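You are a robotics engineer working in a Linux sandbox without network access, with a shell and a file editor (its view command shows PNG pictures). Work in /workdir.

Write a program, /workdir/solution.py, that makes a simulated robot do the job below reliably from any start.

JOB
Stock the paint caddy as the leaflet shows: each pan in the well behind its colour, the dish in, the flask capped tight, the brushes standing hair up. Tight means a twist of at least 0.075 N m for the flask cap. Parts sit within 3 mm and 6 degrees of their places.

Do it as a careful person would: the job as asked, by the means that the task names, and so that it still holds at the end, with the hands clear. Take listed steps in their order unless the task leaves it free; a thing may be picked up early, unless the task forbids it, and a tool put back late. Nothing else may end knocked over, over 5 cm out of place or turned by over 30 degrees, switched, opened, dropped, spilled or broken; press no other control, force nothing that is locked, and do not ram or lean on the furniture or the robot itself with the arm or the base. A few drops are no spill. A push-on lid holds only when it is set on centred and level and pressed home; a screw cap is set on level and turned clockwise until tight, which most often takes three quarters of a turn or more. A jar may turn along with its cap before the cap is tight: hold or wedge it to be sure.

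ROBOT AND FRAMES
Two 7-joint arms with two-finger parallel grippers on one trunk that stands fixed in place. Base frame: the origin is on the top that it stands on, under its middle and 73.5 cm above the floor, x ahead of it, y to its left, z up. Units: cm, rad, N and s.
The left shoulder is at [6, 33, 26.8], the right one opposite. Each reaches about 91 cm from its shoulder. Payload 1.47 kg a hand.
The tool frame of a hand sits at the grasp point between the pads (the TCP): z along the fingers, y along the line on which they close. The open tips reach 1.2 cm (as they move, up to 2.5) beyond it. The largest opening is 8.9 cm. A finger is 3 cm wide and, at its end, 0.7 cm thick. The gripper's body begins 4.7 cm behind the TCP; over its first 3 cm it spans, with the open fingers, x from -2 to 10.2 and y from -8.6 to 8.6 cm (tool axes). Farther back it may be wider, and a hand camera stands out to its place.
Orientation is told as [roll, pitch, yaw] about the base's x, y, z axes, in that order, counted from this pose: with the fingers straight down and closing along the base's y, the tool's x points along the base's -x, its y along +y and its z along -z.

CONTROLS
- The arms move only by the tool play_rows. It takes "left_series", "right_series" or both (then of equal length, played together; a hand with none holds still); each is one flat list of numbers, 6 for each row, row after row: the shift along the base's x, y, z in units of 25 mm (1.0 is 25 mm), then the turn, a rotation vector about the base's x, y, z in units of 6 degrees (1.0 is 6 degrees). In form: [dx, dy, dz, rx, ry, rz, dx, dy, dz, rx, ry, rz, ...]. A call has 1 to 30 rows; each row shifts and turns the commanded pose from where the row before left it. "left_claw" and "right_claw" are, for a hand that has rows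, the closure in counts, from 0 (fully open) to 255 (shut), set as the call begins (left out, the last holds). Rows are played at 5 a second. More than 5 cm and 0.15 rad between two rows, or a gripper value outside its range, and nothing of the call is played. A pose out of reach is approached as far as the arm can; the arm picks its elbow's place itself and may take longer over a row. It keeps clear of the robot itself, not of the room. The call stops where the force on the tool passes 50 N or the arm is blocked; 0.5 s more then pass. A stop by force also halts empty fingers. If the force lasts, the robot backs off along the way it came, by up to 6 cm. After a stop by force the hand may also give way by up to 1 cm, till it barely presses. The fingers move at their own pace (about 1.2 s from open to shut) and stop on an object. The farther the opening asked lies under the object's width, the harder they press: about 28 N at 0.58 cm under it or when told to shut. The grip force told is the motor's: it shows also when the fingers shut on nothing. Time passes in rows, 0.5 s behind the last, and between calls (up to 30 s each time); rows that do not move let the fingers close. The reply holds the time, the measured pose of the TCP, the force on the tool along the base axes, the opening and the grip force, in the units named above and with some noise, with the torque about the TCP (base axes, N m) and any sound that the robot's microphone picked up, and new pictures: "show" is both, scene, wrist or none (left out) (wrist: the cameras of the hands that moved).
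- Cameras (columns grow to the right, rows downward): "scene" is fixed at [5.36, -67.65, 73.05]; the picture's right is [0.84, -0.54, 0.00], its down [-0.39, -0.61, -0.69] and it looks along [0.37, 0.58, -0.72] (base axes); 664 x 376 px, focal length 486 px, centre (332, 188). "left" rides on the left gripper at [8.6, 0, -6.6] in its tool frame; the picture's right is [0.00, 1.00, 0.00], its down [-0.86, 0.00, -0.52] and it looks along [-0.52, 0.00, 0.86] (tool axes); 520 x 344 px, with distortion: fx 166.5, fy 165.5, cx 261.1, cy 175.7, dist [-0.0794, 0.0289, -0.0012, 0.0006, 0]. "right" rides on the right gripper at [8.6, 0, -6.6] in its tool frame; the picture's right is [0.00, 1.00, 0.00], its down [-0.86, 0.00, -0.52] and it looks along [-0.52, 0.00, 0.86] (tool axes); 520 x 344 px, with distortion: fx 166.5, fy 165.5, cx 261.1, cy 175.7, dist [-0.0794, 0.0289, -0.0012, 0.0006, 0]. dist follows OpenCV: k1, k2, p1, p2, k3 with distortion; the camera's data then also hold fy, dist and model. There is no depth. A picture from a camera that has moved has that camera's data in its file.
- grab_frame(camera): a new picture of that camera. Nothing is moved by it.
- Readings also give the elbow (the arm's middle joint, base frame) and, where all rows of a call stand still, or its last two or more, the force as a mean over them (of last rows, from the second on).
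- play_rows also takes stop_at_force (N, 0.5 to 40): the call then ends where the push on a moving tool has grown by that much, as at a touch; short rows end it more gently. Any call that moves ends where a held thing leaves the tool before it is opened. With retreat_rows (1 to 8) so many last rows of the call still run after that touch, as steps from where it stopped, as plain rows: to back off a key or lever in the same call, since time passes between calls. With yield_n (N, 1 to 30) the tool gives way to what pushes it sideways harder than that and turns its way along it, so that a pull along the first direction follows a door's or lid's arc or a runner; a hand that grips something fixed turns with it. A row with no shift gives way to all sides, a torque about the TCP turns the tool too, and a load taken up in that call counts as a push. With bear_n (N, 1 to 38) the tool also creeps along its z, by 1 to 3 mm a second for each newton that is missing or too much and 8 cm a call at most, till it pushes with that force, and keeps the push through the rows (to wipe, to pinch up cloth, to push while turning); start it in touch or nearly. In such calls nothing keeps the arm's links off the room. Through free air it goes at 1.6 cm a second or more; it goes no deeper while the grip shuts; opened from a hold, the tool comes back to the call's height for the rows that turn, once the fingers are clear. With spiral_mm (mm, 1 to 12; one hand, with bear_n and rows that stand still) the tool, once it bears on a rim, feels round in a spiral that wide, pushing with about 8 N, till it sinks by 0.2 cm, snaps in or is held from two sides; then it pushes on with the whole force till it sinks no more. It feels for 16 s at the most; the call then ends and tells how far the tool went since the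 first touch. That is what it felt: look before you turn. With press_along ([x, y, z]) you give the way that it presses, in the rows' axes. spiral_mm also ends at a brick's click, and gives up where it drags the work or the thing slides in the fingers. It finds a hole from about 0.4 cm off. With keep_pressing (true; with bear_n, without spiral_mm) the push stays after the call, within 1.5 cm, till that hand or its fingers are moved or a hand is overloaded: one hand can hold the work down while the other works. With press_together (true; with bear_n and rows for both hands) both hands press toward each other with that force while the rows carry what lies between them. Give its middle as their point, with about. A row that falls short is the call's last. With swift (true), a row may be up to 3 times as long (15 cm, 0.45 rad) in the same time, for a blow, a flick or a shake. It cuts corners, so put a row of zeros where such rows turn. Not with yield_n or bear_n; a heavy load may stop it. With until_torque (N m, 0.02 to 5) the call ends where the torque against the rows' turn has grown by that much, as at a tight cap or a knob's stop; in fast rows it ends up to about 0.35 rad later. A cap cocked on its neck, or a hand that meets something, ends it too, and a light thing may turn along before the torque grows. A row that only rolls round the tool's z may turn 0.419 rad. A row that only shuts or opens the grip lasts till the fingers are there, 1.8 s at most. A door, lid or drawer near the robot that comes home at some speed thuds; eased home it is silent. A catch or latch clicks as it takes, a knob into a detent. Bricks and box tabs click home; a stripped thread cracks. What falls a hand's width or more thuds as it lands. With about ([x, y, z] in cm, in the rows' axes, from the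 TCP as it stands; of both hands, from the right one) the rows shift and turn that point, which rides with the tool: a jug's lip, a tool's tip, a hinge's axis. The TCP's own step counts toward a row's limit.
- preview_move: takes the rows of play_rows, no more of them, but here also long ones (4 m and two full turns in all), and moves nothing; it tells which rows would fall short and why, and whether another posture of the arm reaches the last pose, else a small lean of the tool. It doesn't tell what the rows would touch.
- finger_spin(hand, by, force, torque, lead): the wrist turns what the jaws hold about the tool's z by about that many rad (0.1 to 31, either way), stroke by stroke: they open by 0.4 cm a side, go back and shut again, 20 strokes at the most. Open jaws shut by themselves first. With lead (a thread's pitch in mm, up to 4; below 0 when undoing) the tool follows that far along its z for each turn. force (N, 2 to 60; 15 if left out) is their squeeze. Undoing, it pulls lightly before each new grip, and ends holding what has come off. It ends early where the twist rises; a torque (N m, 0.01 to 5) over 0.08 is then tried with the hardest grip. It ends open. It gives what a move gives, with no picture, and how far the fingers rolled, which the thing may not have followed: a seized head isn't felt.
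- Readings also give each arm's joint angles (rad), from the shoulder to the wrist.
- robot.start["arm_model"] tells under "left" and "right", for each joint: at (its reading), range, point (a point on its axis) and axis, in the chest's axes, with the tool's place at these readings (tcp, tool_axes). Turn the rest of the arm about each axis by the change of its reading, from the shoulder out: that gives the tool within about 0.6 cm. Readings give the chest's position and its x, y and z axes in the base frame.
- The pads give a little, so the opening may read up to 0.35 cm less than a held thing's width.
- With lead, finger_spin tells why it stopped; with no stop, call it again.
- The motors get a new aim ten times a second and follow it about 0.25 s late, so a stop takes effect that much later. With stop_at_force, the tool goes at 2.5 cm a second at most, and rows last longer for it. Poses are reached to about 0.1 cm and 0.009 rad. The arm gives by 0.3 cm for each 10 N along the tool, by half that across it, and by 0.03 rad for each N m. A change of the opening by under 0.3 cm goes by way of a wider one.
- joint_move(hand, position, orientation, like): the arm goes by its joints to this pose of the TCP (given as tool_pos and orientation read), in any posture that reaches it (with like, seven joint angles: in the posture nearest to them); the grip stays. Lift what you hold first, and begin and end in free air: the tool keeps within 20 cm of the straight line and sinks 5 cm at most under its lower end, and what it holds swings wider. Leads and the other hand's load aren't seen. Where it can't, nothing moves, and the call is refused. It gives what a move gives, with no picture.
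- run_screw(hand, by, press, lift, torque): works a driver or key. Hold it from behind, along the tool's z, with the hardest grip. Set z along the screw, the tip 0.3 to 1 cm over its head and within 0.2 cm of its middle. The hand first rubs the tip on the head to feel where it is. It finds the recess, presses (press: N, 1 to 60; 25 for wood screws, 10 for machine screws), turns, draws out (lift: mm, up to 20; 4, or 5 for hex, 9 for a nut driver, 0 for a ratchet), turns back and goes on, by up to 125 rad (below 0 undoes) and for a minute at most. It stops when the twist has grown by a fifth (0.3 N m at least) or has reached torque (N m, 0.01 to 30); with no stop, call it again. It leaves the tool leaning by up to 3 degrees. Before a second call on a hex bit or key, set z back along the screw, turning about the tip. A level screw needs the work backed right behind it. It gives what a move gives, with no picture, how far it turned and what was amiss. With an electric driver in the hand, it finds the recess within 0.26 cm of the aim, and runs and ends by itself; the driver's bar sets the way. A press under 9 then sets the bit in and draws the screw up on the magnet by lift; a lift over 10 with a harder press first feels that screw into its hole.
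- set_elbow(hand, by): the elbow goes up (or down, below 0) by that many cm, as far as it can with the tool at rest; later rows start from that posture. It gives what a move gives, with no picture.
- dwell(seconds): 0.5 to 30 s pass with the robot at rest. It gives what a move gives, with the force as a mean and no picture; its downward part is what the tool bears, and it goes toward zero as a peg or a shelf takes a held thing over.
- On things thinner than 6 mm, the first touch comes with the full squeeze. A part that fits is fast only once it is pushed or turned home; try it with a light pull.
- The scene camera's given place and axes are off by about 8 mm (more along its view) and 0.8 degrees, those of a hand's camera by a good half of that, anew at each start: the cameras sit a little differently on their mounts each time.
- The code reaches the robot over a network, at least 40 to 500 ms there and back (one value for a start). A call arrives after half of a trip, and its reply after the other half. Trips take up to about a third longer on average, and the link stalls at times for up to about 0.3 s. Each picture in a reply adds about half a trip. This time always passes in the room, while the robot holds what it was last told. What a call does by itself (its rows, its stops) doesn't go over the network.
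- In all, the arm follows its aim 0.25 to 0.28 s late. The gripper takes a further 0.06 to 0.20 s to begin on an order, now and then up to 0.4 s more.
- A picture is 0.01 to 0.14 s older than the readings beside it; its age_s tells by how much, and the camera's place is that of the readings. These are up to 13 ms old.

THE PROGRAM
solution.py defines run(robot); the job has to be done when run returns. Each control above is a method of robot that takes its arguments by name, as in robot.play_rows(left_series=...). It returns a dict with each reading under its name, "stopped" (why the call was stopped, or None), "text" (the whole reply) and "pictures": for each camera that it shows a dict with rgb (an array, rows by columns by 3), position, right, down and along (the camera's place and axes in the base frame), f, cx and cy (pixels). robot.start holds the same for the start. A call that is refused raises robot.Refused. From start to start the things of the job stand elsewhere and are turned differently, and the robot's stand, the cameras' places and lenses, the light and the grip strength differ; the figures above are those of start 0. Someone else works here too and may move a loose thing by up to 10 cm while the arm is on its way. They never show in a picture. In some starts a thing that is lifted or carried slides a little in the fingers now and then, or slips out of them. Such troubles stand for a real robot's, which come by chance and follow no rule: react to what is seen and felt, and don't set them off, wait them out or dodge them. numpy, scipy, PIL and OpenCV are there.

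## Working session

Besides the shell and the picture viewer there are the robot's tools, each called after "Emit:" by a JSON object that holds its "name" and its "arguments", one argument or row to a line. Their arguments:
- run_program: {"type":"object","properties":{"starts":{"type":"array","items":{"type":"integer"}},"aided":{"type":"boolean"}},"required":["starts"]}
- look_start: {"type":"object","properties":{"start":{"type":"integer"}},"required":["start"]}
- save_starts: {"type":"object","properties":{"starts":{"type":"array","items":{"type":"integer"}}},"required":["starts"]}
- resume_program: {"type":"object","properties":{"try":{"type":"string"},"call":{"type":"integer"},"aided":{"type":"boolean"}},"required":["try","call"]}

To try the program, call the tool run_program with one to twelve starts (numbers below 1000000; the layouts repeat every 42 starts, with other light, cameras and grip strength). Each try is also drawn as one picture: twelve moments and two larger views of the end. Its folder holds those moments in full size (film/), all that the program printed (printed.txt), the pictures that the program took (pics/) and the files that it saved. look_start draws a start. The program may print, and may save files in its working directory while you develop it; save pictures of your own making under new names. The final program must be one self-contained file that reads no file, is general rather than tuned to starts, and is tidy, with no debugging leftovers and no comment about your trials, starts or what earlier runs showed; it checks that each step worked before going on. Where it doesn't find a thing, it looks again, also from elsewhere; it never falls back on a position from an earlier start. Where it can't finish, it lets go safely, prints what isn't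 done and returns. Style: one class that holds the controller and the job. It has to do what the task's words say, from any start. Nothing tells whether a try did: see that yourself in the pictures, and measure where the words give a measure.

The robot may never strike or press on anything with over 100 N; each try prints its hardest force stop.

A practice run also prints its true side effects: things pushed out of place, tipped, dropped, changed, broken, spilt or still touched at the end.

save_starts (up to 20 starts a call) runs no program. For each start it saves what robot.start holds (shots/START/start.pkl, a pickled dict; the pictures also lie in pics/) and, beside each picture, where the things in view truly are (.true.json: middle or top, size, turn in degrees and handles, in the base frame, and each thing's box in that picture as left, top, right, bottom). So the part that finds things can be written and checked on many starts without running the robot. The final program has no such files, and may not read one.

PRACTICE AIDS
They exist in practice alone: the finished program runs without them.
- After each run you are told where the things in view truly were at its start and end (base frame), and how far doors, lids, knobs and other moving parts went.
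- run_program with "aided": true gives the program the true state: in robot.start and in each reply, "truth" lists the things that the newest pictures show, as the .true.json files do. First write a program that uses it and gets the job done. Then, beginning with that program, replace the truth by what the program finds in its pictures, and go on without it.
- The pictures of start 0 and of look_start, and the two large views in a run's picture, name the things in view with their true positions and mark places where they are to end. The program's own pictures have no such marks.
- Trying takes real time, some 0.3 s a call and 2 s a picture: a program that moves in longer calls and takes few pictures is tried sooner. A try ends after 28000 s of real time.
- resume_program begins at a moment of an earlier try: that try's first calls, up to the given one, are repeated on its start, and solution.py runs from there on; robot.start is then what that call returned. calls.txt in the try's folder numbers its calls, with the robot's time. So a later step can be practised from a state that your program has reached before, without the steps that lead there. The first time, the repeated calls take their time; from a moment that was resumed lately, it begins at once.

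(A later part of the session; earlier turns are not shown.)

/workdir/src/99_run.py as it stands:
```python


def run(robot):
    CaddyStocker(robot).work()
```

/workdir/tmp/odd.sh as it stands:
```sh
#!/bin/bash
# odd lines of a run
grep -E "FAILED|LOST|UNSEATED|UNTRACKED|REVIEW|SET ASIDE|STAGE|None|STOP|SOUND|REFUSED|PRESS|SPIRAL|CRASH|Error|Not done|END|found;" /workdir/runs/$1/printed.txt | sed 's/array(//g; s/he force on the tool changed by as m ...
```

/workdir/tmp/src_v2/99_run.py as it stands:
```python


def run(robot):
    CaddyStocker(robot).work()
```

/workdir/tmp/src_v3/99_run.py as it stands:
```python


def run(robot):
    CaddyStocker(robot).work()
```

```bash
cd /workdir; tmp/odd.sh 018_start50 200 | head -48; echo; tmp/odd.sh 018_start63 200 | head -30; echo;  tmp/odd.sh 018_start74 200 | head -32; tmp/odd.sh 018_start47 200
```

```text
[67 96s] found; missing [] leaflets [([ 51.5, -11. ,   0. ]), 0.0), ([55.75, 43.  ,  0.  ]), -1.5)]
[120 203s]   lower True err [-0.01  0.02  0.03] pitch -0.30 PRESS 
[140 231s] PLAN orange pan ('right', [10.18, -0.83,  3.08, -0.5 ,  3.19]), 2.0, 5.6, ('STAGE', [ 38.5, -28. ]))) dt 5.2
   STOP 148 play_rows stopped in row 2 (right hand): the force on the tool passed its limit at 50 N (the readings are from after the stop); the commanded pose is now the measured one
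[150 257s]   pick FAILED w 5.61 [ 14.48 -42.05   6.87] None
[163 274s] REVIEW [ 11.68 -39.37   0.71] changed [('orange pan', ([ 11.04, -39.31,   0.71]), (96.8, 'tilt', 0.0)), F, [([10.4, -39.4, 0.7], -80.0, 0)])] missing [] dt 0.8
[163 274s] PLAN orange pan None dt 5.3
[196 328s]   lower FAILED err [0.06 0.06 0.45] pitch -0.01 PRESS 
[220 369s]   lower FAILED err [0.08 0.02 0.48] pitch 0.62 PRESS 
[227 379s]   lower True err [ 0.08 -0.23 -0.14] pitch 0.62 SPIRAL t sank and bears again, or is held fro
[245 405s]   lower True err [0.03 0.05 0.02] pitch -0.00 PRESS 
[301 485s] PLAN orange pan None dt 6.0
[314 514s]   caddy UNTRACKED ([ 26.79, -14.57,   0.  ]), -98.5)
[331 541s]   caddy UNTRACKED ([ 26.79, -14.58,   0.  ]), -98.5)
[335 563s]   lower True err [ 0.02 -0.1   0.07] pitch -0.30 SPIRAL 
[338 566s]   caddy UNTRACKED ([ 26.79, -14.58,   0.  ]), -98.5)
[351 583s] REVIEW [ 21.98 -23.06   3.04] changed [] missing [] dt 2.1
[404 761s]   lower True err [ 0.06 -0.06  0.3 ] pitch 1.07 PRESS 
[459 866s]   placed red pan UNSEATED 4 off 0.22 sc 0.44 miss 0.15 seat [29.58 -9.35  2.92] [([29.6, -9.4, 2.9], -100.0, 0)]
[459 866s]   placed brown pan UNSEATED 4 off 0.11 sc 0.41 miss 0.10 seat [ 23.6  -11.19   2.92] [([23.6, -11.2, 2.9], 80.0, 0)]
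[459 866s]   placed green pan UNSEATED 4 off 0.19 sc 0.44 miss 0.06 seat [24.52 -5.67  2.92] [([24.5, -5.7, 2.9], 80.0, 0)]
[459 866s] REVIEW [ 27.07 -14.58   0.  ] changed [('red pan', ([29.62, -9.37,  3.51]), (80.4, 'tilt', 0.0)), F, [([29.6, -9.4, 2.9], -100.0, 0)])] missing [] dt 62.9
[459 866s] PLAN red pan ('right', [33.41,  0.8 ,  6.35, -0.3 ,  4.71]), 2.0, 5.0, ('STAGE', [ 29.5, -44.5]))) dt 131.5
[472 922s]   pick FAILED w 5.01 [27.99 -7.91  9.67] None
[488 941s]   placed grey pan UNSEATED 4 off 0.14 sc 0.39 miss 0.01 seat [ 23.17 -13.95   2.92] [([23.2, -14.0, 2.9], -100.0, 0)]
[488 941s]   placed teal pan UNSEATED 4 off 0.09 sc 0.41 miss 0.04 seat [25.02 -2.9   2.92] [([25.0, -2.9, 2.9], 80.0, 0)]
[488 941s] REVIEW [29.18 -8.99  3.52] changed [('red pan', ([29.7 , -9.29,  3.51]), (78.8, 'tilt', 0.0)), F, [([29.6, -9.4, 2.9], -100.0, 0)]), ('grey pan', ([ 23.29, -13.83,   3.51]), (80.1, 'tilt', 
[488 941s] PLAN red pan ('right', [33.46,  0.79,  6.65, -0.3 ,  5.6 ]), 2.0, 4.2, ('STAGE', [ 29.5, -44.5]))) dt 122.7
[501 998s]   pick FAILED w 4.24 [28.07 -9.74 10.07] None
[517 1017s] REVIEW [29.09 -9.54  3.51] changed [('red pan', ([29.69, -9.3 ,  3.51]), (79.9, 'tilt', 0.0)), F, [([29.6, -9.4, 2.9], -100.0, 0)])] missing [] dt 18.2
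[517 1017s] PLAN red pan ('right', [33.49,  0.79,  6.65, -0.3 ,  5.02]), 2.0, 4.2, ('STAGE', [ 29.5, -44.5]))) dt 125.1
[530 1072s]   pick FAILED w 4.2 [28.18 -8.55 10.04] None
[546 1092s] REVIEW [29.19 -9.14  3.51] changed [('red pan', ([29.7 , -9.29,  3.51]), (78.5, 'tilt', 0.0)), F, [([29.6, -9.4, 2.9], -100.0, 0)])] missing [] dt 13.0
[546 1092s] PLAN red pan ('right', [33.14,  0.8 ,  6.31,  0.  ,  5.59]), 2.0, 4.2, ('STAGE', [ 29.5, -44.5]))) dt 82.9
[559 1148s]   pick FAILED w 4.25 [28.65 -9.48  9.8 ] None
[575 1168s] REVIEW [29.11 -9.4   3.51] changed [('red pan', ([29.67, -9.32,  3.51]), (80.5, 'tilt', 0.0)), F, [([29.6, -9.4, 2.9], -100.0, 0)])] missing [] dt 10.6
[575 1168s] PLAN red pan ('right', [32.87,  0.81,  6.65, -0.3 ,  5.3 ]), 2.0, 3.4, ('STAGE', [ 29.5, -44.5]))) dt 82.0
[588 1224s]   pick FAILED w 3.42 [26.96 -8.86  9.98] None
[604 1244s] REVIEW [29.12 -9.22  3.51] changed [('red pan', ([29.68, -9.31,  3.51]), (78.8, 'tilt', 0.0)), F, [([29.6, -9.4, 2.9], -100.0, 0)])] missing [] dt 11.0
[604 1244s] PLAN red pan ('right', [33.08,  0.83,  6.35, -0.3 ,  4.96]), 2.0, 4.2, ('STAGE', [ 29.5, -44.5]))) dt 78.5
[617 1299s]   pick FAILED w 4.2 [27.03 -8.07  9.76] None
[633 1318s] REVIEW [29.43 -9.19  3.51] changed [] missing [] dt 10.1
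[633 1318s] PLAN red pan ('right', [33.53,  0.81,  6.43, -0.5 ,  4.71]), 2.0, 5.0, ('STAGE', [ 29.5, -44.5]))) dt 81.3
[646 1374s]   pick FAILED w 4.99 [27.64 -7.72  9.6 ] None
[664 1396s] REVIEW [29.45 -9.4   3.51] changed [] missing [] dt 11.8
[664 1396s] PLAN red pan ('right', [33.54,  0.79,  6.73, -0.5 ,  5.09]), 2.0, 4.2, ('STAGE', [ 29.5, -44.5]))) dt 89.9
[677 1452s]   pick FAILED w 4.29 [27.92 -8.44  9.75] None
[693 1470s] REVIEW [29.59 -9.18  3.51] changed [] missing [] dt 12.4

[68 93s] found; missing [] leaflets [([51.25,  3.5 ,  0.  ]), -6.0)]
[124 214s]   lower True err [ 0.02  0.01 -0.  ] pitch -0.00 PRESS 
[164 279s]   SET ASIDE
[177 295s]   SET ASIDE
[191 312s]   SET ASIDE
[223 359s]   lower True err [0.   0.04 0.36] pitch -0.00 PRESS 
[242 384s] PLAN grey pan ('right', [10.99,  0.7 ,  3.38, -0.5 ,  2.88]), 2.0, 3.4, ('STAGE', [ 32.5, -29.5]))) dt 9.3
[259 421s]   SET ASIDE
[274 444s]   lower FAILED err [0.01 0.06 0.48] pitch -0.00 PRESS 
[297 475s]   lower True err [ 0.    0.1  -0.02] pitch -0.00 PRESS 
[316 500s]   lower True err [ 0.04  0.   -0.03] pitch -0.00 PRESS 
[352 554s]   lower True err [ 0.02 -0.07  0.01] pitch -0.30 PRESS 
[370 580s]   lower True err [-0.03  0.03  0.3 ] pitch 0.00 PRESS 
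[388 608s]   lower True err [-0.01  0.    0.07] pitch 0.01 PRESS 
[445 796s]   lower True err [-0.01  0.01 -0.17] pitch 1.07 PRESS 
[467 836s]   caddy UNTRACKED ([28.92, -3.89,  0.  ]), -90.7)
[483 861s]   placed red pan UNSEATED 4 off 0.11 sc 0.43 miss 0.12 seat [30.56  1.69  2.92] [([30.6, 1.7, 2.9], 89.0, 0)]
[483 861s] REVIEW [34.75  6.54  8.6 ] changed [('red pan', ([30.78,  1.73,  3.51]), (91.2, 'tilt', 0.0)), F, [([30.6, 1.7, 2.9], 89.0, 0)])] missing [] dt 35.9
[497 911s]   placed purple pan UNSEATED 4 off 0.10 sc 0.44 miss 0.03 seat [30.48 -3.91  2.92] [([30.5, -3.9, 2.9], 89.0, 0)]
[497 911s]   placed orange pan UNSEATED 4 off 0.23 sc 0.44 miss 0.20 seat [30.61  4.49  2.92] [([30.6, 4.5, 2.9], -90.0, 0)]
[497 911s]   placed brown pan UNSEATED 4 off 0.09 sc 0.39 miss 0.11 seat [24.92 -1.03  2.92] [([24.9, -1.0, 2.9], 89.0, 0)]
[497 911s]   placed green pan UNSEATED 4 off 0.09 sc 0.41 miss 0.08 seat [25.01  4.57  2.92] [([25.0, 4.6, 2.9], 89.0, 0)]
[497 911s] REVIEW [28.9  -3.89  0.  ] changed [('purple pan', ([30.5 , -3.94,  3.51]), (88.1, 'tilt', 0.0)), F, [([30.5, -3.9, 2.9], 89.0, 0)]), ('orange pan', ([30.53,  4.31,  4.34]), (90.6, 'tilt', 
[497 911s] PLAN purple pan ('right', [37.98,  0.87,  6.65, -0.3 ,  5.08]), 2.0, 4.2, ('STAGE', [ 32.5, -29.5]))) dt 113.7
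[510 966s]   pick FAILED w 4.25 [28.97 -3.46 10.03] None
[526 985s] REVIEW [30.02 -3.8   3.51] changed [('purple pan', ([30.54, -3.91,  3.51]), (89.2, 'tilt', 0.0)), F, [([30.5, -3.9, 2.9], 89.0, 0)])] missing [] dt 18.2
[526 985s] PLAN purple pan ('right', [37.99,  0.87,  6.65, -0.3 ,  5.7 ]), 2.0, 4.2, ('STAGE', [ 32.5, -29.5]))) dt 105.7
[539 1041s]   pick FAILED w 4.26 [28.77 -4.59  9.86] None
[555 1060s] REVIEW [29.99 -4.21  3.51] changed [('purple pan', ([30.52, -3.88,  3.51]), (89.1, 'tilt', 0.0)), F, [([30.5, -3.9, 2.9], 89.0, 0)])] missing [] dt 17.8
[555 1060s] PLAN purple pan ('right', [37.65,  0.88,  6.31,  0.  ,  5.69]), 2.0, 4.2, ('STAGE', [ 32.5, -29.5]))) dt 105.7

[67 106s] found; missing [] leaflets [([ 49.5 , -12.75,   0.  ]), -1.5)]
[86 170s]   lower True err [ 0.06 -0.01 -0.01] pitch -0.50 PRESS 
[104 198s]   lower True err [-0.01  0.03 -0.03] pitch -0.00 PRESS 
[123 228s]   lower True err [0.04 0.1  0.01] pitch -0.30 PRESS 
[159 292s]   lower FAILED err [0.02 0.09 0.46] pitch -0.50 PRESS 
[166 316s]   lower True err [-0.82 -0.22 -0.05] pitch -0.50 SPIRAL 
[169 319s]   caddy UNTRACKED ([ 24.27, -13.18,   0.  ]), -103.0)
[182 338s]   caddy UNTRACKED ([ 24.27, -13.18,   0.  ]), -103.0)
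[194 358s]   placed red pan UNSEATED 4 off 0.18 sc 0.50 miss 0.17 seat [26.3  -8.56  2.92] [([26.3, -8.5, 2.9], 78.0, 0)]
[194 358s]   placed orange pan UNSEATED 4 off 0.19 sc 0.44 miss 0.30 seat [26.88 -5.82  2.92] [([26.9, -5.7, 2.9], 78.0, 0)]
[194 358s] REVIEW [27.72 -5.35  2.92] changed [('orange pan', None, False, [([26.9, -5.7, 2.9], 78.0, 0)])] missing ['orange pan'] dt 24.1
[206 401s] REVIEW [26.88 -5.82  2.92] changed [('orange pan', ([26.96, -5.69,  3.51]), (79.7, 'tilt', 0.0)), F, [([26.9, -5.7, 2.9], 78.0, 0)])] missing [] dt 19.6
[215 436s]   pick FAILED w 4.61 [26.66 -6.32  9.4 ] None
[228 458s] REVIEW [26.7  -6.28  3.51] changed [('orange pan', ([26.95, -5.78,  3.51]), (78.0, 'tilt', 0.0)), F, [([27.0, -5.7, 2.9], 78.0, 0)])] missing [] dt 1.8
[237 477s]   pick FAILED w 4.6 [27.05 -5.41  9.47] None
[250 495s] REVIEW [26.97 -5.36  3.51] changed [] missing [] dt 2.0
[259 515s]   pick FAILED w 4.57 [27.07 -4.08  9.61] None
[272 533s]   caddy UNTRACKED ([ 23.57, -13.72,   0.  ]), -101.9)
[284 554s]   placed red pan UNSEATED 4 off 0.15 sc 0.44 miss 0.18 seat [27.18 -8.86  2.92] [([27.3, -8.8, 2.9], 75.0, 0)]
[284 554s] REVIEW [26.98 -5.16  3.51] changed [('orange pan', ([27.74, -5.97,  3.51]), (76.1, 'tilt', 0.0)), F, [([28.0, -6.1, 2.9], 75.0, 0)])] missing [] dt 3.7
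   STOP 291 play_rows stopped in row 2 (right hand): the held thing left the tool; the commanded pose is now the measured one
[293 571s]   pick FAILED w 4.62 [27.83 -5.12  9.8 ] None
[306 593s]   caddy UNTRACKED ([ 24.22, -13.88,   0.  ]), -104.6)
[318 614s]   placed red pan UNSEATED 4 off 0.09 sc 0.48 miss 0.16 seat [28.02 -9.08  2.92] [([28.1, -9.0, 2.9], 73.0, 0)]
[318 614s] REVIEW [27.75 -6.28  3.51] changed [('orange pan', ([28.78, -6.29,  3.51]), (72.4, 'tilt', 0.0)), F, [([28.9, -6.4, 2.9], 73.0, 0)])] missing [] dt 3.8
[327 632s]   pick FAILED w 4.61 [28.54 -6.78  9.48] None
[340 654s] REVIEW [28.65 -6.87  3.51] changed [('orange pan', ([28.9 , -6.43,  3.51]), (71.1, 'tilt', 0.0)), F, [([29.0, -6.3, 2.9], 73.0, 0)])] missing [] dt 2.1
[349 673s]   pick FAILED w 4.6 [28.87 -5.85  9.48] None
[362 692s] REVIEW [28.95 -5.92  3.51] changed [] missing [] dt 2.0
[371 711s]   pick FAILED w 4.6 [29.22 -4.56  9.68] None
[384 730s] REVIEW [28.97 -5.68  3.51] changed [('orange pan', ([28.9 , -6.28,  3.51]), (73.2, 'tilt', 0.0)), F, [([28.9, -6.4, 2.9], 73.0, 0)])] missing [] dt 2.1
   STOP 391 play_rows stopped in row 2 (right hand): the held thing left the tool; the commanded pose is now the measured one
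[65 115s] found; missing ['flask'] leaflets [([ 51.  , -42.75,   0.  ]), 6.0), ([55.5, 25. ,  0. ]), 0.0)]
[79 170s] REVIEW [ 23.36 -33.56   0.  ] changed [] missing ['flask'] dt 7.3
[91 201s] REVIEW [ 23.36 -33.56   0.  ] changed [] missing ['flask'] dt 5.7
[129 267s] REVIEW None changed [('flask', ([ 43.06, -35.81,   3.09]), (18.4, 'tilt', 0.0)), F, [([43.0, -35.8, 3.1], -160.0, 0)])] missing [] dt 19.7
[148 328s]   lower True err [ 0.04  0.04 -0.01] pitch -0.50 PRESS 
[204 440s]   lower True err [ 0.03  0.02 -0.04] pitch -0.50 PRESS 
[241 512s]   lower True err [0.05 0.04 0.04] pitch -0.30 PRESS 
   REFUSED joint_move it found no way there; nothing moved
[263 569s]   lower True err [ 0.09 -0.04 -0.09] pitch 0.62 PRESS 
[283 635s]   lower True err [ 0.1  -0.07 -0.06] pitch -0.50 PRESS 
[302 703s]   lower FAILED err [-0.02  0.03  0.56] pitch 0.75 PRESS 
[308 712s]   lower True err [ 0.03 -0.03  0.18] pitch 0.75 PRESS 
[328 758s]   lower True err [0.   0.07 0.15] pitch 0.61 PRESS 
[366 845s]   lower True err [ 0.03  0.05 -0.05] pitch -0.50 PRESS 
[385 883s]   lower True err [-0.01  0.02  0.24] pitch -0.29 PRESS 
[403 921s]   lower FAILED err [ 0.03 -0.01  1.4 ] pitch 0.00 PRESS 
[410 948s]   lower True err [-0.04  0.09 -0.04] pitch 0.00 SPIRAL 
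[491 1217s]   caddy UNTRACKED ([ 23.36, -33.53,   0.  ]), -85.2)
[506 1247s] REVIEW [ 28.16 -22.59   8.6 ] changed [] missing [] dt 18.0
[518 1288s] REVIEW [ 23.38 -33.49   0.  ] changed [] missing [] dt 16.5
[520 1309s] END done 18
```

```bash
cd /workdir; ls; ls src tmp; wc -l src/*; cat build.sh; cat tmp/rec.py tmp/main.py
```

```text
build.sh
pics
runs
shots
solution.py
src
start0
tmp
src:
00_head.py
10_geom.py
12_robot.py
15_model.py
20_vision.py
25_caddy.py
30_search.py
35_grasp.py
40_ctrl.py
50_see.py
60_plan.py
70_handle.py
99_run.py

tmp:
M0.pkl
a.png
b.png
ba.py
base.py
d1.py
d2.py
d3.py
dbg.py
f1.py
f2.py
f3.py
fing.py
k1.py
lib0.py
m.png
m_left.npy
m_right.npy
main.py
mont.py
mont2.py
o1.txt
o2.txt
odd.sh
off.py
p1.py
p2.py
p2a.txt
p2b.txt
q1.py
q10.py
q11.py
q12.py
q13.py
q14.py
q15.py
q16.py
q17.py
q18.py
q19.py
q2.py
q20.py
q21.py
q22.py
q23.py
q24.py
q3.py
q4.py
q5.py
q6.py
q7.py
q8.py
q9.py
r.py
r1.py
r2.py
r3.py
r4.py
r5.py
r6.py
rec.py
s3.py
sol_core.py
sol_core_v2.py
src_v1
src_v2
src_v3
st2.py
stats.py
t1.py
t2.py
tri.py
v.py
view.py
x_cap.py
x_prev.py
   14 src/00_head.py
  192 src/10_geom.py
   77 src/12_robot.py
   91 src/15_model.py
  173 src/20_vision.py
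   88 src/25_caddy.py
  162 src/30_search.py
   48 src/35_grasp.py
  175 src/40_ctrl.py
  167 src/50_see.py
   88 src/60_plan.py
  168 src/70_handle.py
    4 src/99_run.py
 1447 total
#!/bin/bash
# build.sh [tail files...]  -> solution.py
cd /workdir
cat src/[0-8]*.py > tmp/sol_core.py
if [ $# -eq 0 ]; then cat tmp/sol_core.py src/99_run.py > solution.py; else cat tmp/sol_core.py "$@" > solution.py; fi
python3 -c "import ast;ast.parse(open('solution.py').read())"

class _Rec:
    """development only: records every call"""
    def __init__(s,r):
        import pickle; s.pk=pickle; s.n=0; s.truth=None; s.refused=None; s.last=None
        s.r=r; s.start=r.start; s.Refused=r.Refused; s.f=open('log.pkl','wb'); s.pk.dump(('start',{},r.start),s.f)
    def __getattr__(s,n):
        def call(**k):
            s.refused=None
            try: o=getattr(s.r,n)(**k)
            except s.Refused as e: s.refused=str(e); print('   REFUSED',n,e); raise
            s.n+=1; s.last=(n,k); s.pk.dump((n,k,o),s.f); s.f.flush()
            if o.get('sound') or 'microphone' in o.get('text','') or 'heard' in o.get('text',''): print('   SOUND',s.n,[l for l in o['text'].split('\n') if 'sound' in l or 'heard' in l or 'microph' in l])
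            if o.get('stopped') and not any(w in o['stopped'] for w in ('as much as was asked','sank and bears','twist at the wrist')): print('   STOP',s.n,n,o['stopped'])
            if n=='grab_frame': s.truth=o.get('truth')
            return o
        return call


def run(robot):
    import traceback
    robot=_Rec(robot); c=CaddyStocker(robot); P,*_=instrument(robot,c)
    try: c.work()
    except Exception: traceback.print_exc(); P('CRASH')
    print(('.'*99+'\n')*16); P('END', 'done',sum(t.done for t in c.things))
```

```bash
cd /workdir; cat src/0*.py src/1*.py
```

```text
"""Stock the paint caddy in the leaflet's order: pans, dish, flask, cap, brushes.

Everything is found with the hand cameras, which are first calibrated on the caddy's colour marks.
Lengths are in cm, angles in rad, forces in N. A pose is a 4 x 4 matrix in the base frame. A stance
(x, y, z, pitch, yaw) is a pose of the tool in which the jaws close level.
"""
import functools
import itertools
from types import SimpleNamespace

import cv2
import numpy as np
from scipy.optimize import least_squares, linear_sum_assignment
from scipy.spatial.transform import Rotation

# ---------------------------------------------------------------- geometry

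UP, FINGERS_DOWN = np.array([0.0, 0.0, 1.0]), np.diag([-1.0, 1.0, -1.0])


def turn(yaw=0.0, pitch=0.0, roll=0.0):
    """Rotation matrix: roll about x, then pitch about y, then yaw about z."""
    (cz, cy, cx), (sz, sy, sx) = np.cos([yaw, pitch, roll]), np.sin([yaw, pitch, roll])
    return np.array([[cz * cy, cz * sy * sx - sz * cx, cz * sy * cx + sz * sx],
                     [sz * cy, sz * sy * sx + cz * cx, sz * sy * cx - cz * sx],
                     [-sy, cy * sx, cy * cx]])


def spun(spin):
    return cv2.Rodrigues(np.asarray(spin, float))[0]


def spin_of(axes):
    return Rotation.from_matrix(axes).as_rotvec()


def frame(origin=(0, 0, 0), axes=np.eye(3)):
    result = np.eye(4)
    result[:3, :3], result[:3, 3] = axes, origin
    return result


def inverse(pose):
    return frame(-pose[:3, 3] @ pose[:3, :3], pose[:3, :3].T)


def apply(pose, points):
    return np.asarray(points, float) @ pose[:3, :3].T + pose[:3, 3]


def nudged(pose, pivot, shift=(0, 0, 0), spin=(0, 0, 0)):
    """A pose shifted, and turned about a point of its own, along the outer axes."""
    point = apply(pose, pivot)
    return frame(point + shift, spun(spin)) @ frame(-point) @ pose


def slid(pose, values):
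    """A pose shifted by values[:2] on the table and turned by values[2] about the upright."""
    return nudged(pose, (0, 0, 0), (*values[:2], 0), values[2] * UP)


def wrap(angle, period=2 * np.pi):
    return (angle + period / 2) % period - period / 2


def heading(vector):
    return np.arctan2(vector[1], vector[0])


def length(vector):
    return np.linalg.norm(vector, axis=-1)


def unit(vector):
    return vector / (length(vector)[..., None] + 1e-9)


def lean_of(pose):
    return np.arccos(np.clip(pose[2, 2], -1, 1))


def tool_frame(stance):
    return frame(stance[:3], turn(stance[4], stance[3]) @ FINGERS_DOWN)


def stance_of(pose):
    yaw = heading(pose[:3, 1]) - np.pi / 2
    fingers = pose[:3, 2] @ turn(yaw)
    return np.r_[pose[:3, 3], np.arctan2(-fingers[0], -fingers[2]), yaw]


def raised(stance, by):
    return stance + (0, 0, by, 0, 0)


def backed(stance, by):
    """A stance drawn back along its fingers."""
    return stance - np.r_[by * tool_frame(stance)[:3, 2], 0, 0]


def subdivide(stances, step, swing):
    """Stances along a way, at most step apart in place and swing in angle; the first is left out."""
    way = []
    for start, end in zip(stances, stances[1:]):
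        change = np.r_[(end - start)[:3], wrap((end - start)[3:])]
        count = int(np.ceil(max(length(change[:3]) / step, length(change[3:]) / swing, 0.5)))
        way += [start + change * (i + 1) / count for i in range(count)]
    return way


def outline(half_x, half_y, corner=0.0):
    """Anticlockwise outline of a rectangle with rounded corners."""
    steps = np.arange(7.5, 90, 15) if corner else [45.0]
    points = []
    for quarter, signs in enumerate([(1, 1), (-1, 1), (-1, -1), (1, -1)]):
        for angle in np.radians(90 * quarter + np.array(steps)):
            bulge = corner * 1.005 * np.array([np.cos(angle), np.sin(angle)])
            points.append(np.array([half_x - corner, half_y - corner]) * signs + bulge)
    return np.array(points)


def circle(radius):
    return outline(radius, radius, radius)


def block(ring, low, high):
    return [(ring, low, "sharp"), (ring, high, "sharp")]


def solid(*pieces, marks=(), spacing=0.3):
    """Edge model of a body made of convex pieces, each a rising list of levels (outline, z, rim).

    A "sharp" rim shows whenever one of its faces does, a "soft" one only as a silhouette, None never.
    Marks are further outlines (outline, z) on a top face. The model holds points along the edges with
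    the normals of the two faces that meet there, and each piece's planes and corners.
    """
    rows, hulls, corners = [], [], []

    def add(start, end, face_a, face_b, soft):
        count, along = max(1, round(length(end - start) / spacing)), unit(end - start)
        for share in (np.arange(count) + 0.5) / count:
            rows.append(np.concatenate([start + share * (end - start), along, face_a, face_b, (soft, len(hulls))]))

    for levels in pieces:
        rings = np.array([np.c_[ring, np.full(len(ring), z)] for ring, z, _ in levels])
        sides = unit(np.cross(np.roll(rings, -1, 1)[:-1] - rings[:-1], rings[1:] - rings[:-1]))
        faces = [-UP + 0 * sides[0], *sides, UP + 0 * sides[0]]
        for level, i in np.ndindex(rings.shape[:2]):
            if level:
                add(rings[level - 1, i], rings[level, i], faces[level][i - 1], faces[level][i], rings.shape[1] > 4)
            if levels[level][2]:
                add(rings[level, i - 1], rings[level, i], faces[level][i - 1], faces[level + 1][i - 1],
                    levels[level][2] == "soft")
        offsets = np.r_[(sides * rings[:-1]).sum(2).ravel(), levels[-1][1], -levels[0][1]]
        hulls.append((np.vstack([*sides, UP, -UP]), offsets))
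        corners.append(rings.reshape(-1, 3))
    for ring, z in marks:
        for i in range(len(ring)):
            add(np.r_[ring[i - 1], z], np.r_[ring[i], z], UP, UP, False)
    rows = np.array(rows)
    return SimpleNamespace(points=rows[:, :3], along=rows[:, 3:6], face_a=rows[:, 6:9], face_b=rows[:, 9:12],
                           soft=rows[:, 12] > 0, piece=rows[:, 13], hulls=hulls, piece_corners=corners,
                           corners=np.vstack(corners), top=pieces[0][-1][:2])


def distance(shape, pose, other_pose):
    """The farthest that any corner of a shape goes between two poses."""
    return length(apply(pose, shape.corners) - apply(other_pose, shape.corners)).max()


def grounded(shape, pose):
    """A pose raised or lowered till the shape rests on the table."""
    return frame(-apply(pose, shape.corners)[:, 2].min() * UP) @ pose


def placed_hulls(shape, pose):
    """The planes of a shape's pieces in the base frame."""
    return [(normals @ pose[:3, :3].T, offsets + normals @ pose[:3, :3].T @ pose[:3, 3])
            for normals, offsets in shape.hulls]


def outside(hull, points):
    normals, offsets = hull
    return (points @ normals.T > offsets).any(1)


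def hidden_by(hull, points, eye):
    """Which of the points a convex hull hides from the eye."""
    normals, offsets = hull
    room, rate = offsets - 0.02 - points @ normals.T, (eye - points) @ normals.T
    reach = room / np.where(np.abs(rate) < 1e-9, 1e-9, rate)
    return np.where(rate < 0, reach, 0).max(1) < np.where(rate >= 0, reach, 1).min(1)


def gap_between(shape, pose, other, other_pose):
    """The distance between two shapes or somewhat less, up to 3 cm; below zero if they overlap."""
    gap, between = 3.0, inverse(pose) @ other_pose
    for outer, inner, change in ((shape, other, between), (other, shape, inverse(between))):
        points = apply(change, np.vstack([inner.corners, inner.points]))
        for (normals, offsets), corners in zip(outer.hulls, outer.piece_corners):
            near = points[((points > corners.min(0) - gap) & (points < corners.max(0) + gap)).all(1)]
            if len(near):
                gap = min(gap, (near @ normals.T - offsets).max(1).min())
            if gap < 0:
                return gap
    return gap


# ---------------------------------------------------------------- the robot

HANDS = ("right", "left")
CAMERA_ON_TOOL = frame((8.63, 0, -6.6), turn(0, -0.5425) @ turn(np.pi / 2))
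FULL_OPENING, OPENING_PER_COUNT = 8.89, 0.0349
# An arm's column, and the wider zone around its foot that the robot keeps its hands out of.
COLUMN = solid([(circle(6.5), 9, "sharp"), (circle(6.5), 32, "sharp")],
               [(circle(7.4), 0, "sharp"), (circle(8.6), 9, "sharp")], spacing=2.0)
POLE = solid(block(outline(9, 8), 0, 14), spacing=1.0)
TRANSIT_HEIGHTS, ABOVE_BRUSHES = {"right": 11.0, "left": 19.0}, 21.0

# Stances about an arm's own base: radius, bearing, z, pitch and yaw counted from the bearing.
PARKS = {"right": (32, -0.95, 28, 0, 2.0), "left": (30, 0.0, 27, 0, 1.6)}
SURVEYS = {"right": [(29, bearing, 16, 0.45, 0.8) for bearing in (-1.05, -0.45, 0.15, 0.75)]
           + [(42, bearing, 16, 0.4, 1.5) for bearing in (1.0, 0.55, 0.05, -0.45)],
           "left": [(44, -1.0, 19, 0.45, 1.0), (42, -0.5, 19, 0.4, 1.5), (33, -0.4, 19, 0.45, 0.8), (42, 0, 19, 0.4, 1.5)]}
# Stances about a point: how far outward and across from it, z, pitch and yaw.
ROUND_VIEWS = [(3, -6, 14, 0, 4.8), (0, 0, 13, 0, 3.3), (1, 6, 12, 0.4, 1.7), (5, 0, 12, 0.45, 0.7)]


def tip_reach(opening):
    """How far the finger tips stand beyond the TCP; they swing forward as they close."""
    return np.sqrt(5.5 ** 2 - (opening / 2 - 0.9) ** 2) - 3.0


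@functools.lru_cache(maxsize=None)
def hand_shape(opening):
    """The hand in the tool's frame; its last two pieces lie behind its camera."""
    def piece(*levels):
        return [(outline(np.ptp(xs) / 2, np.ptp(ys) / 2) + (np.mean(xs), np.mean(ys)), z, "sharp") for xs, ys, z in levels]

    tip, gap, wide, pieces = tip_reach(opening), opening / 2, (-1.55, 1.55), []
    for side in (-1, 1):
        end, finger, heel, knuckle = side * np.array([(gap, gap + 0.75), (gap, gap + 1.2), (gap, gap + 1.6),
                                                      (min(gap, 1.5), gap + 4.6)])
        pieces += [piece((wide, end, tip - 1.0), (wide, end, tip)),
                   piece((wide, finger, tip - 4.0), (wide, finger, tip - 1.0)),
                   piece((wide, knuckle, tip - 7.5), (wide, heel, tip - 4.0))]
    return solid(*pieces, piece(((-2.1, 2.1), (-5.8, 5.8), -7.5), ((-2.1, 2.1), (-5.3, 5.3), -4.4)),
                 piece(((2.0, 11.0), (-2.4, 2.4), -9.5), ((7.0, 10.3), (-2.4, 2.4), -5.6)),
                 piece(((-5.0, 5.0), (-5.0, 5.0), -30.0), ((-3.0, 3.0), (-5.5, 5.5), -7.5)), spacing=0.8)


def grasp_stance(point, pitch, yaw, width, lead):
    """The stance with its lowest finger corner level with the point and the tips' middle lead beyond it."""
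    reach = tip_reach(width)
    offset = (reach * np.sin(pitch) - lead, 0, reach * np.cos(pitch) + 1.5 * abs(np.sin(pitch)))
    return np.r_[point + turn(yaw) @ offset, pitch, yaw]


def arm_chain(arm, angles):
    """The tool's pose at these joint angles, and how each joint moves and turns it."""
    pose, points, axes = arm.chest, [], []
    for point, axis, change in zip(arm.points, arm.axes, angles - arm.angles):
        points.append(apply(pose, point))
        axes.append(pose[:3, :3] @ axis)
        pose = pose @ frame(point, spun(axis * change)) @ frame(-point)
    pose = pose @ arm.tool
    return pose, np.hstack([np.cross(axes, pose[:3, 3] - points), axes]).T


def upright_posture(arm, stance):
    """Joint angles that reach a stance with the elbow straight up, and the least play that they leave a joint."""
    bearing, target = heading(stance[:2] - arm.base), tool_frame(stance)
    angles = np.array([arm.side * bearing, -0.1, 0, 2.3, 0, 1.0, arm.side * wrap(np.pi + bearing - stance[4])])
    for _ in range(30):
        pose, effect = arm_chain(arm, angles)
        miss = np.r_[(target - pose)[:3, 3] / 25, spin_of(target[:3, :3] @ pose[:3, :3].T)]
        if length(miss) < 0.004:
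            angles[6] = wrap(angles[6])
            return angles, min(*angles - arm.limits[:, 0], *arm.limits[:, 1] - angles, angles[3] - 0.7, angles[5] - 0.15)
        effect[:3], effect[:, 2] = effect[:3] / 25, 0
        step = effect.T @ np.linalg.solve(effect @ effect.T + 1e-3 * np.eye(6), miss)
        angles += step * min(1, 0.3 / abs(step).max())
    return angles, -1.0


# ---------------------------------------------------------------- the things

# Colours as they look beside the table's grey; the paints are in the leaflet's order.
TABLE_RGB = np.array([118.0, 121.0, 130.0])
WOOD_RGB, WHITE_RGB, CAP_RGB, HAIR_RGB = (200, 165, 118), (200, 201, 205), (55, 95, 190), (108, 72, 52)
PAINTS = {"blue": (52, 80, 184), "purple": (102, 52, 142), "pink": (225, 131, 177), "red": (190, 46, 48),
          "orange": (219, 116, 50), "yellow": (216, 190, 46), "black": (46, 46, 49), "grey": (128, 132, 139),
          "brown": (101, 64, 47), "beige": (207, 179, 135), "green": (53, 130, 55), "teal": (47, 148, 151)}
HANDLES = {"black": (50, 50, 53), "blue": (54, 70, 142), "red": (146, 48, 50)}

# The caddy in its own frame: x along the rows toward the dish, y toward the brush holes.
CADDY_TOP = 2.8
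WELLS = {colour: (2.8 - 2.8 * (i % 6), 1.6 if i < 6 else -4.0) for i, colour in enumerate(PAINTS)}
DISH_PLACE, FLASK_PLACE = (9.1, -3.5), (9.1, 4.1)
HOLES = {"black": (1.5, 5.7), "blue": (-4.5, 5.7), "red": (-10.5, 5.7)}
BRUSH_RADII = {"black": 0.55, "blue": 0.45, "red": 0.35}
MARKS = ([("label", colour, (x, y - 2.45, CADDY_TOP)) for colour, (x, y) in WELLS.items()]
         + [("dot", colour, (x + 1.6, y, CADDY_TOP)) for colour, (x, y) in HOLES.items()]
         + [("hole", colour, (x, y, CADDY_TOP)) for colour, (x, y) in HOLES.items()])
MARK_PLACES = np.array([place for _, _, place in MARKS])
THREAD_LENGTH, THREAD_PITCH_MM, CAP_TORQUE = 0.83, 2.8, 0.12

# How far each kind of thing may be tipped over and the heights of what it may lie on, the usual ones first.
ON_SIDE, ON_HEAD = np.pi / 2, np.pi
BRUSH_REST, WELL_FLOOR, PANS_TOP, FLASK_NECK = 1.35, 2.2, 3.63, 7.0
WAYS_TO_LIE = {"pan": ((0, ON_SIDE, ON_HEAD), (0, WELL_FLOOR, CADDY_TOP, PANS_TOP)),
               "dish": ((0, ON_HEAD), (0, WELL_FLOOR, CADDY_TOP, PANS_TOP)),
               "flask": ((0, ON_SIDE), (0, WELL_FLOOR, CADDY_TOP, PANS_TOP)),
               "cap": ((0, ON_SIDE, ON_HEAD), (0, CADDY_TOP, PANS_TOP, FLASK_NECK)),
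               "brush": ((ON_SIDE,), (BRUSH_REST, 0, CADDY_TOP, PANS_TOP))}

RIMS = {"pan": outline(1.08, 1.7), "dish": circle(2.85), "flask": outline(1.75, 1.75)}
CADDY = solid(block(outline(13.5, 7.5), 0, CADDY_TOP),
              marks=[(RIMS["dish"] + DISH_PLACE, CADDY_TOP), (RIMS["flask"] + FLASK_PLACE, CADDY_TOP)])
LEAFLET = solid([(outline(20, 21.5) + (20, 0), 0, "sharp"), (outline(12, 21.5) + (28, 0), 27.5, "sharp")], spacing=1.0)
PAN = solid([(outline(0.91, 1.51), 0.87, None), (outline(0.91, 1.51), 1.43, "sharp")], block(outline(0.98, 1.57), 0, 0.87))
DISH = solid([(circle(2.75), 0, None), (circle(2.84), 1.68, "sharp")], marks=[(circle(2.5), 1.68)])
FLASK = solid(block(outline(1.69, 1.69, 0.39), 0, 4.68), [(circle(1.11), 4.68, None), (circle(1.11), 6.17, "sharp")],
              marks=[(circle(0.86), 6.17)])
CAP = solid(block(circle(1.4), 0, 1.4))


def brush_shape(radius):
    """A brush standing on its end: handle, ferrule and hair."""
    def levels(*rows):
        return [(circle(share * radius), z, rim) for share, z, rim in rows]

    return solid(levels((0.7, 0, "soft"), (1, 0.4 * radius, "soft"), (1, 8, None), (0.88, 11.35, "sharp")),
                 levels((0.86, 11.35, None), (0.68, 13.75, "sharp")),
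                 levels((0.62, 13.75, None), (0.76, 14.35, None), (0.52, 15.1, None), (0.08, 16, None)))


def list_things():
    """The things of the job in the leaflet's order.

    Each has its seat in the caddy's frame, how far it sinks from the rim into that seat, its widths
    in the jaws along its y and x, the number of turns in which it looks the same (12 if round), and
    patches of points with the colour that they show from above (1), below (-1) or anywhere (0).
    It is held at one of its anchors.
    """
    def thing(name, shape, seat, sink, widths, turns, *patches):
        middle = UP * shape.corners[:, 2].max() / 2
        anchors = [UP * 6.5, UP * 5.5, UP * 8] if "brush" in name else [middle]
        return SimpleNamespace(name=name, kind=name.split()[-1], shape=shape, seat=frame(seat), sink=sink,
                               widths=widths, turns=turns, patches=patches, middle=middle, anchors=anchors,
                               pose=None, last_place=None, done=False)

    def patch(half_x, half_y, z):
        return [(x * half_x, y * half_y, z) for x in (-1, 0, 1) for y in (-1, -0.5, 0, 0.5, 1)]

    pans = [thing(colour + " pan", PAN, (*well, WELL_FLOOR), 0.6, (3.2, 2.0), 2,
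                  (patch(0.5, 1.0, 1.43), PAINTS[colour], 1), (patch(0.5, 1.0, 0), WHITE_RGB, -1))
            for colour, well in WELLS.items()]
    brushes = [thing(colour + " brush", brush_shape(radius), (*HOLES[colour], 0.6), 2.2, (2 * radius,), 12,
                     (np.outer(range(3, 11), UP), HANDLES[colour], 0), (np.outer((14.2, 14.4, 14.6), UP), HAIR_RGB, 0))
               for colour, radius in BRUSH_RADII.items()]
    return [*pans,
            thing("dish", DISH, (*DISH_PLACE, WELL_FLOOR), 0.6, (5.55,), 12, (patch(1.2, 1.2, 0.8), WHITE_RGB, 0)),
            thing("flask", FLASK, (*FLASK_PLACE, 1.2), 1.6, (3.4, 3.4), 4,
                  ([(*corner, 4.68) for corner in outline(1.2, 1.2)], WHITE_RGB, 0)),
            thing("cap", CAP, (*FLASK_PLACE, 6.3), 0.0, (2.85,), 12, (patch(0.6, 0.6, 1.4), CAP_RGB, 0)),
            *brushes]


def misfit(thing, pose, other_pose):
    """About how far a thing's corners go between two poses, whichever of its like sides is in front."""
    ends = np.outer((0, 2), thing.middle)
    twist = wrap(heading((inverse(pose) @ other_pose)[:, 0]), 2 * np.pi / thing.turns) * (thing.turns < 12)
    return length(apply(pose, ends) - apply(other_pose, ends)).max() + 1.5 * abs(twist)
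```

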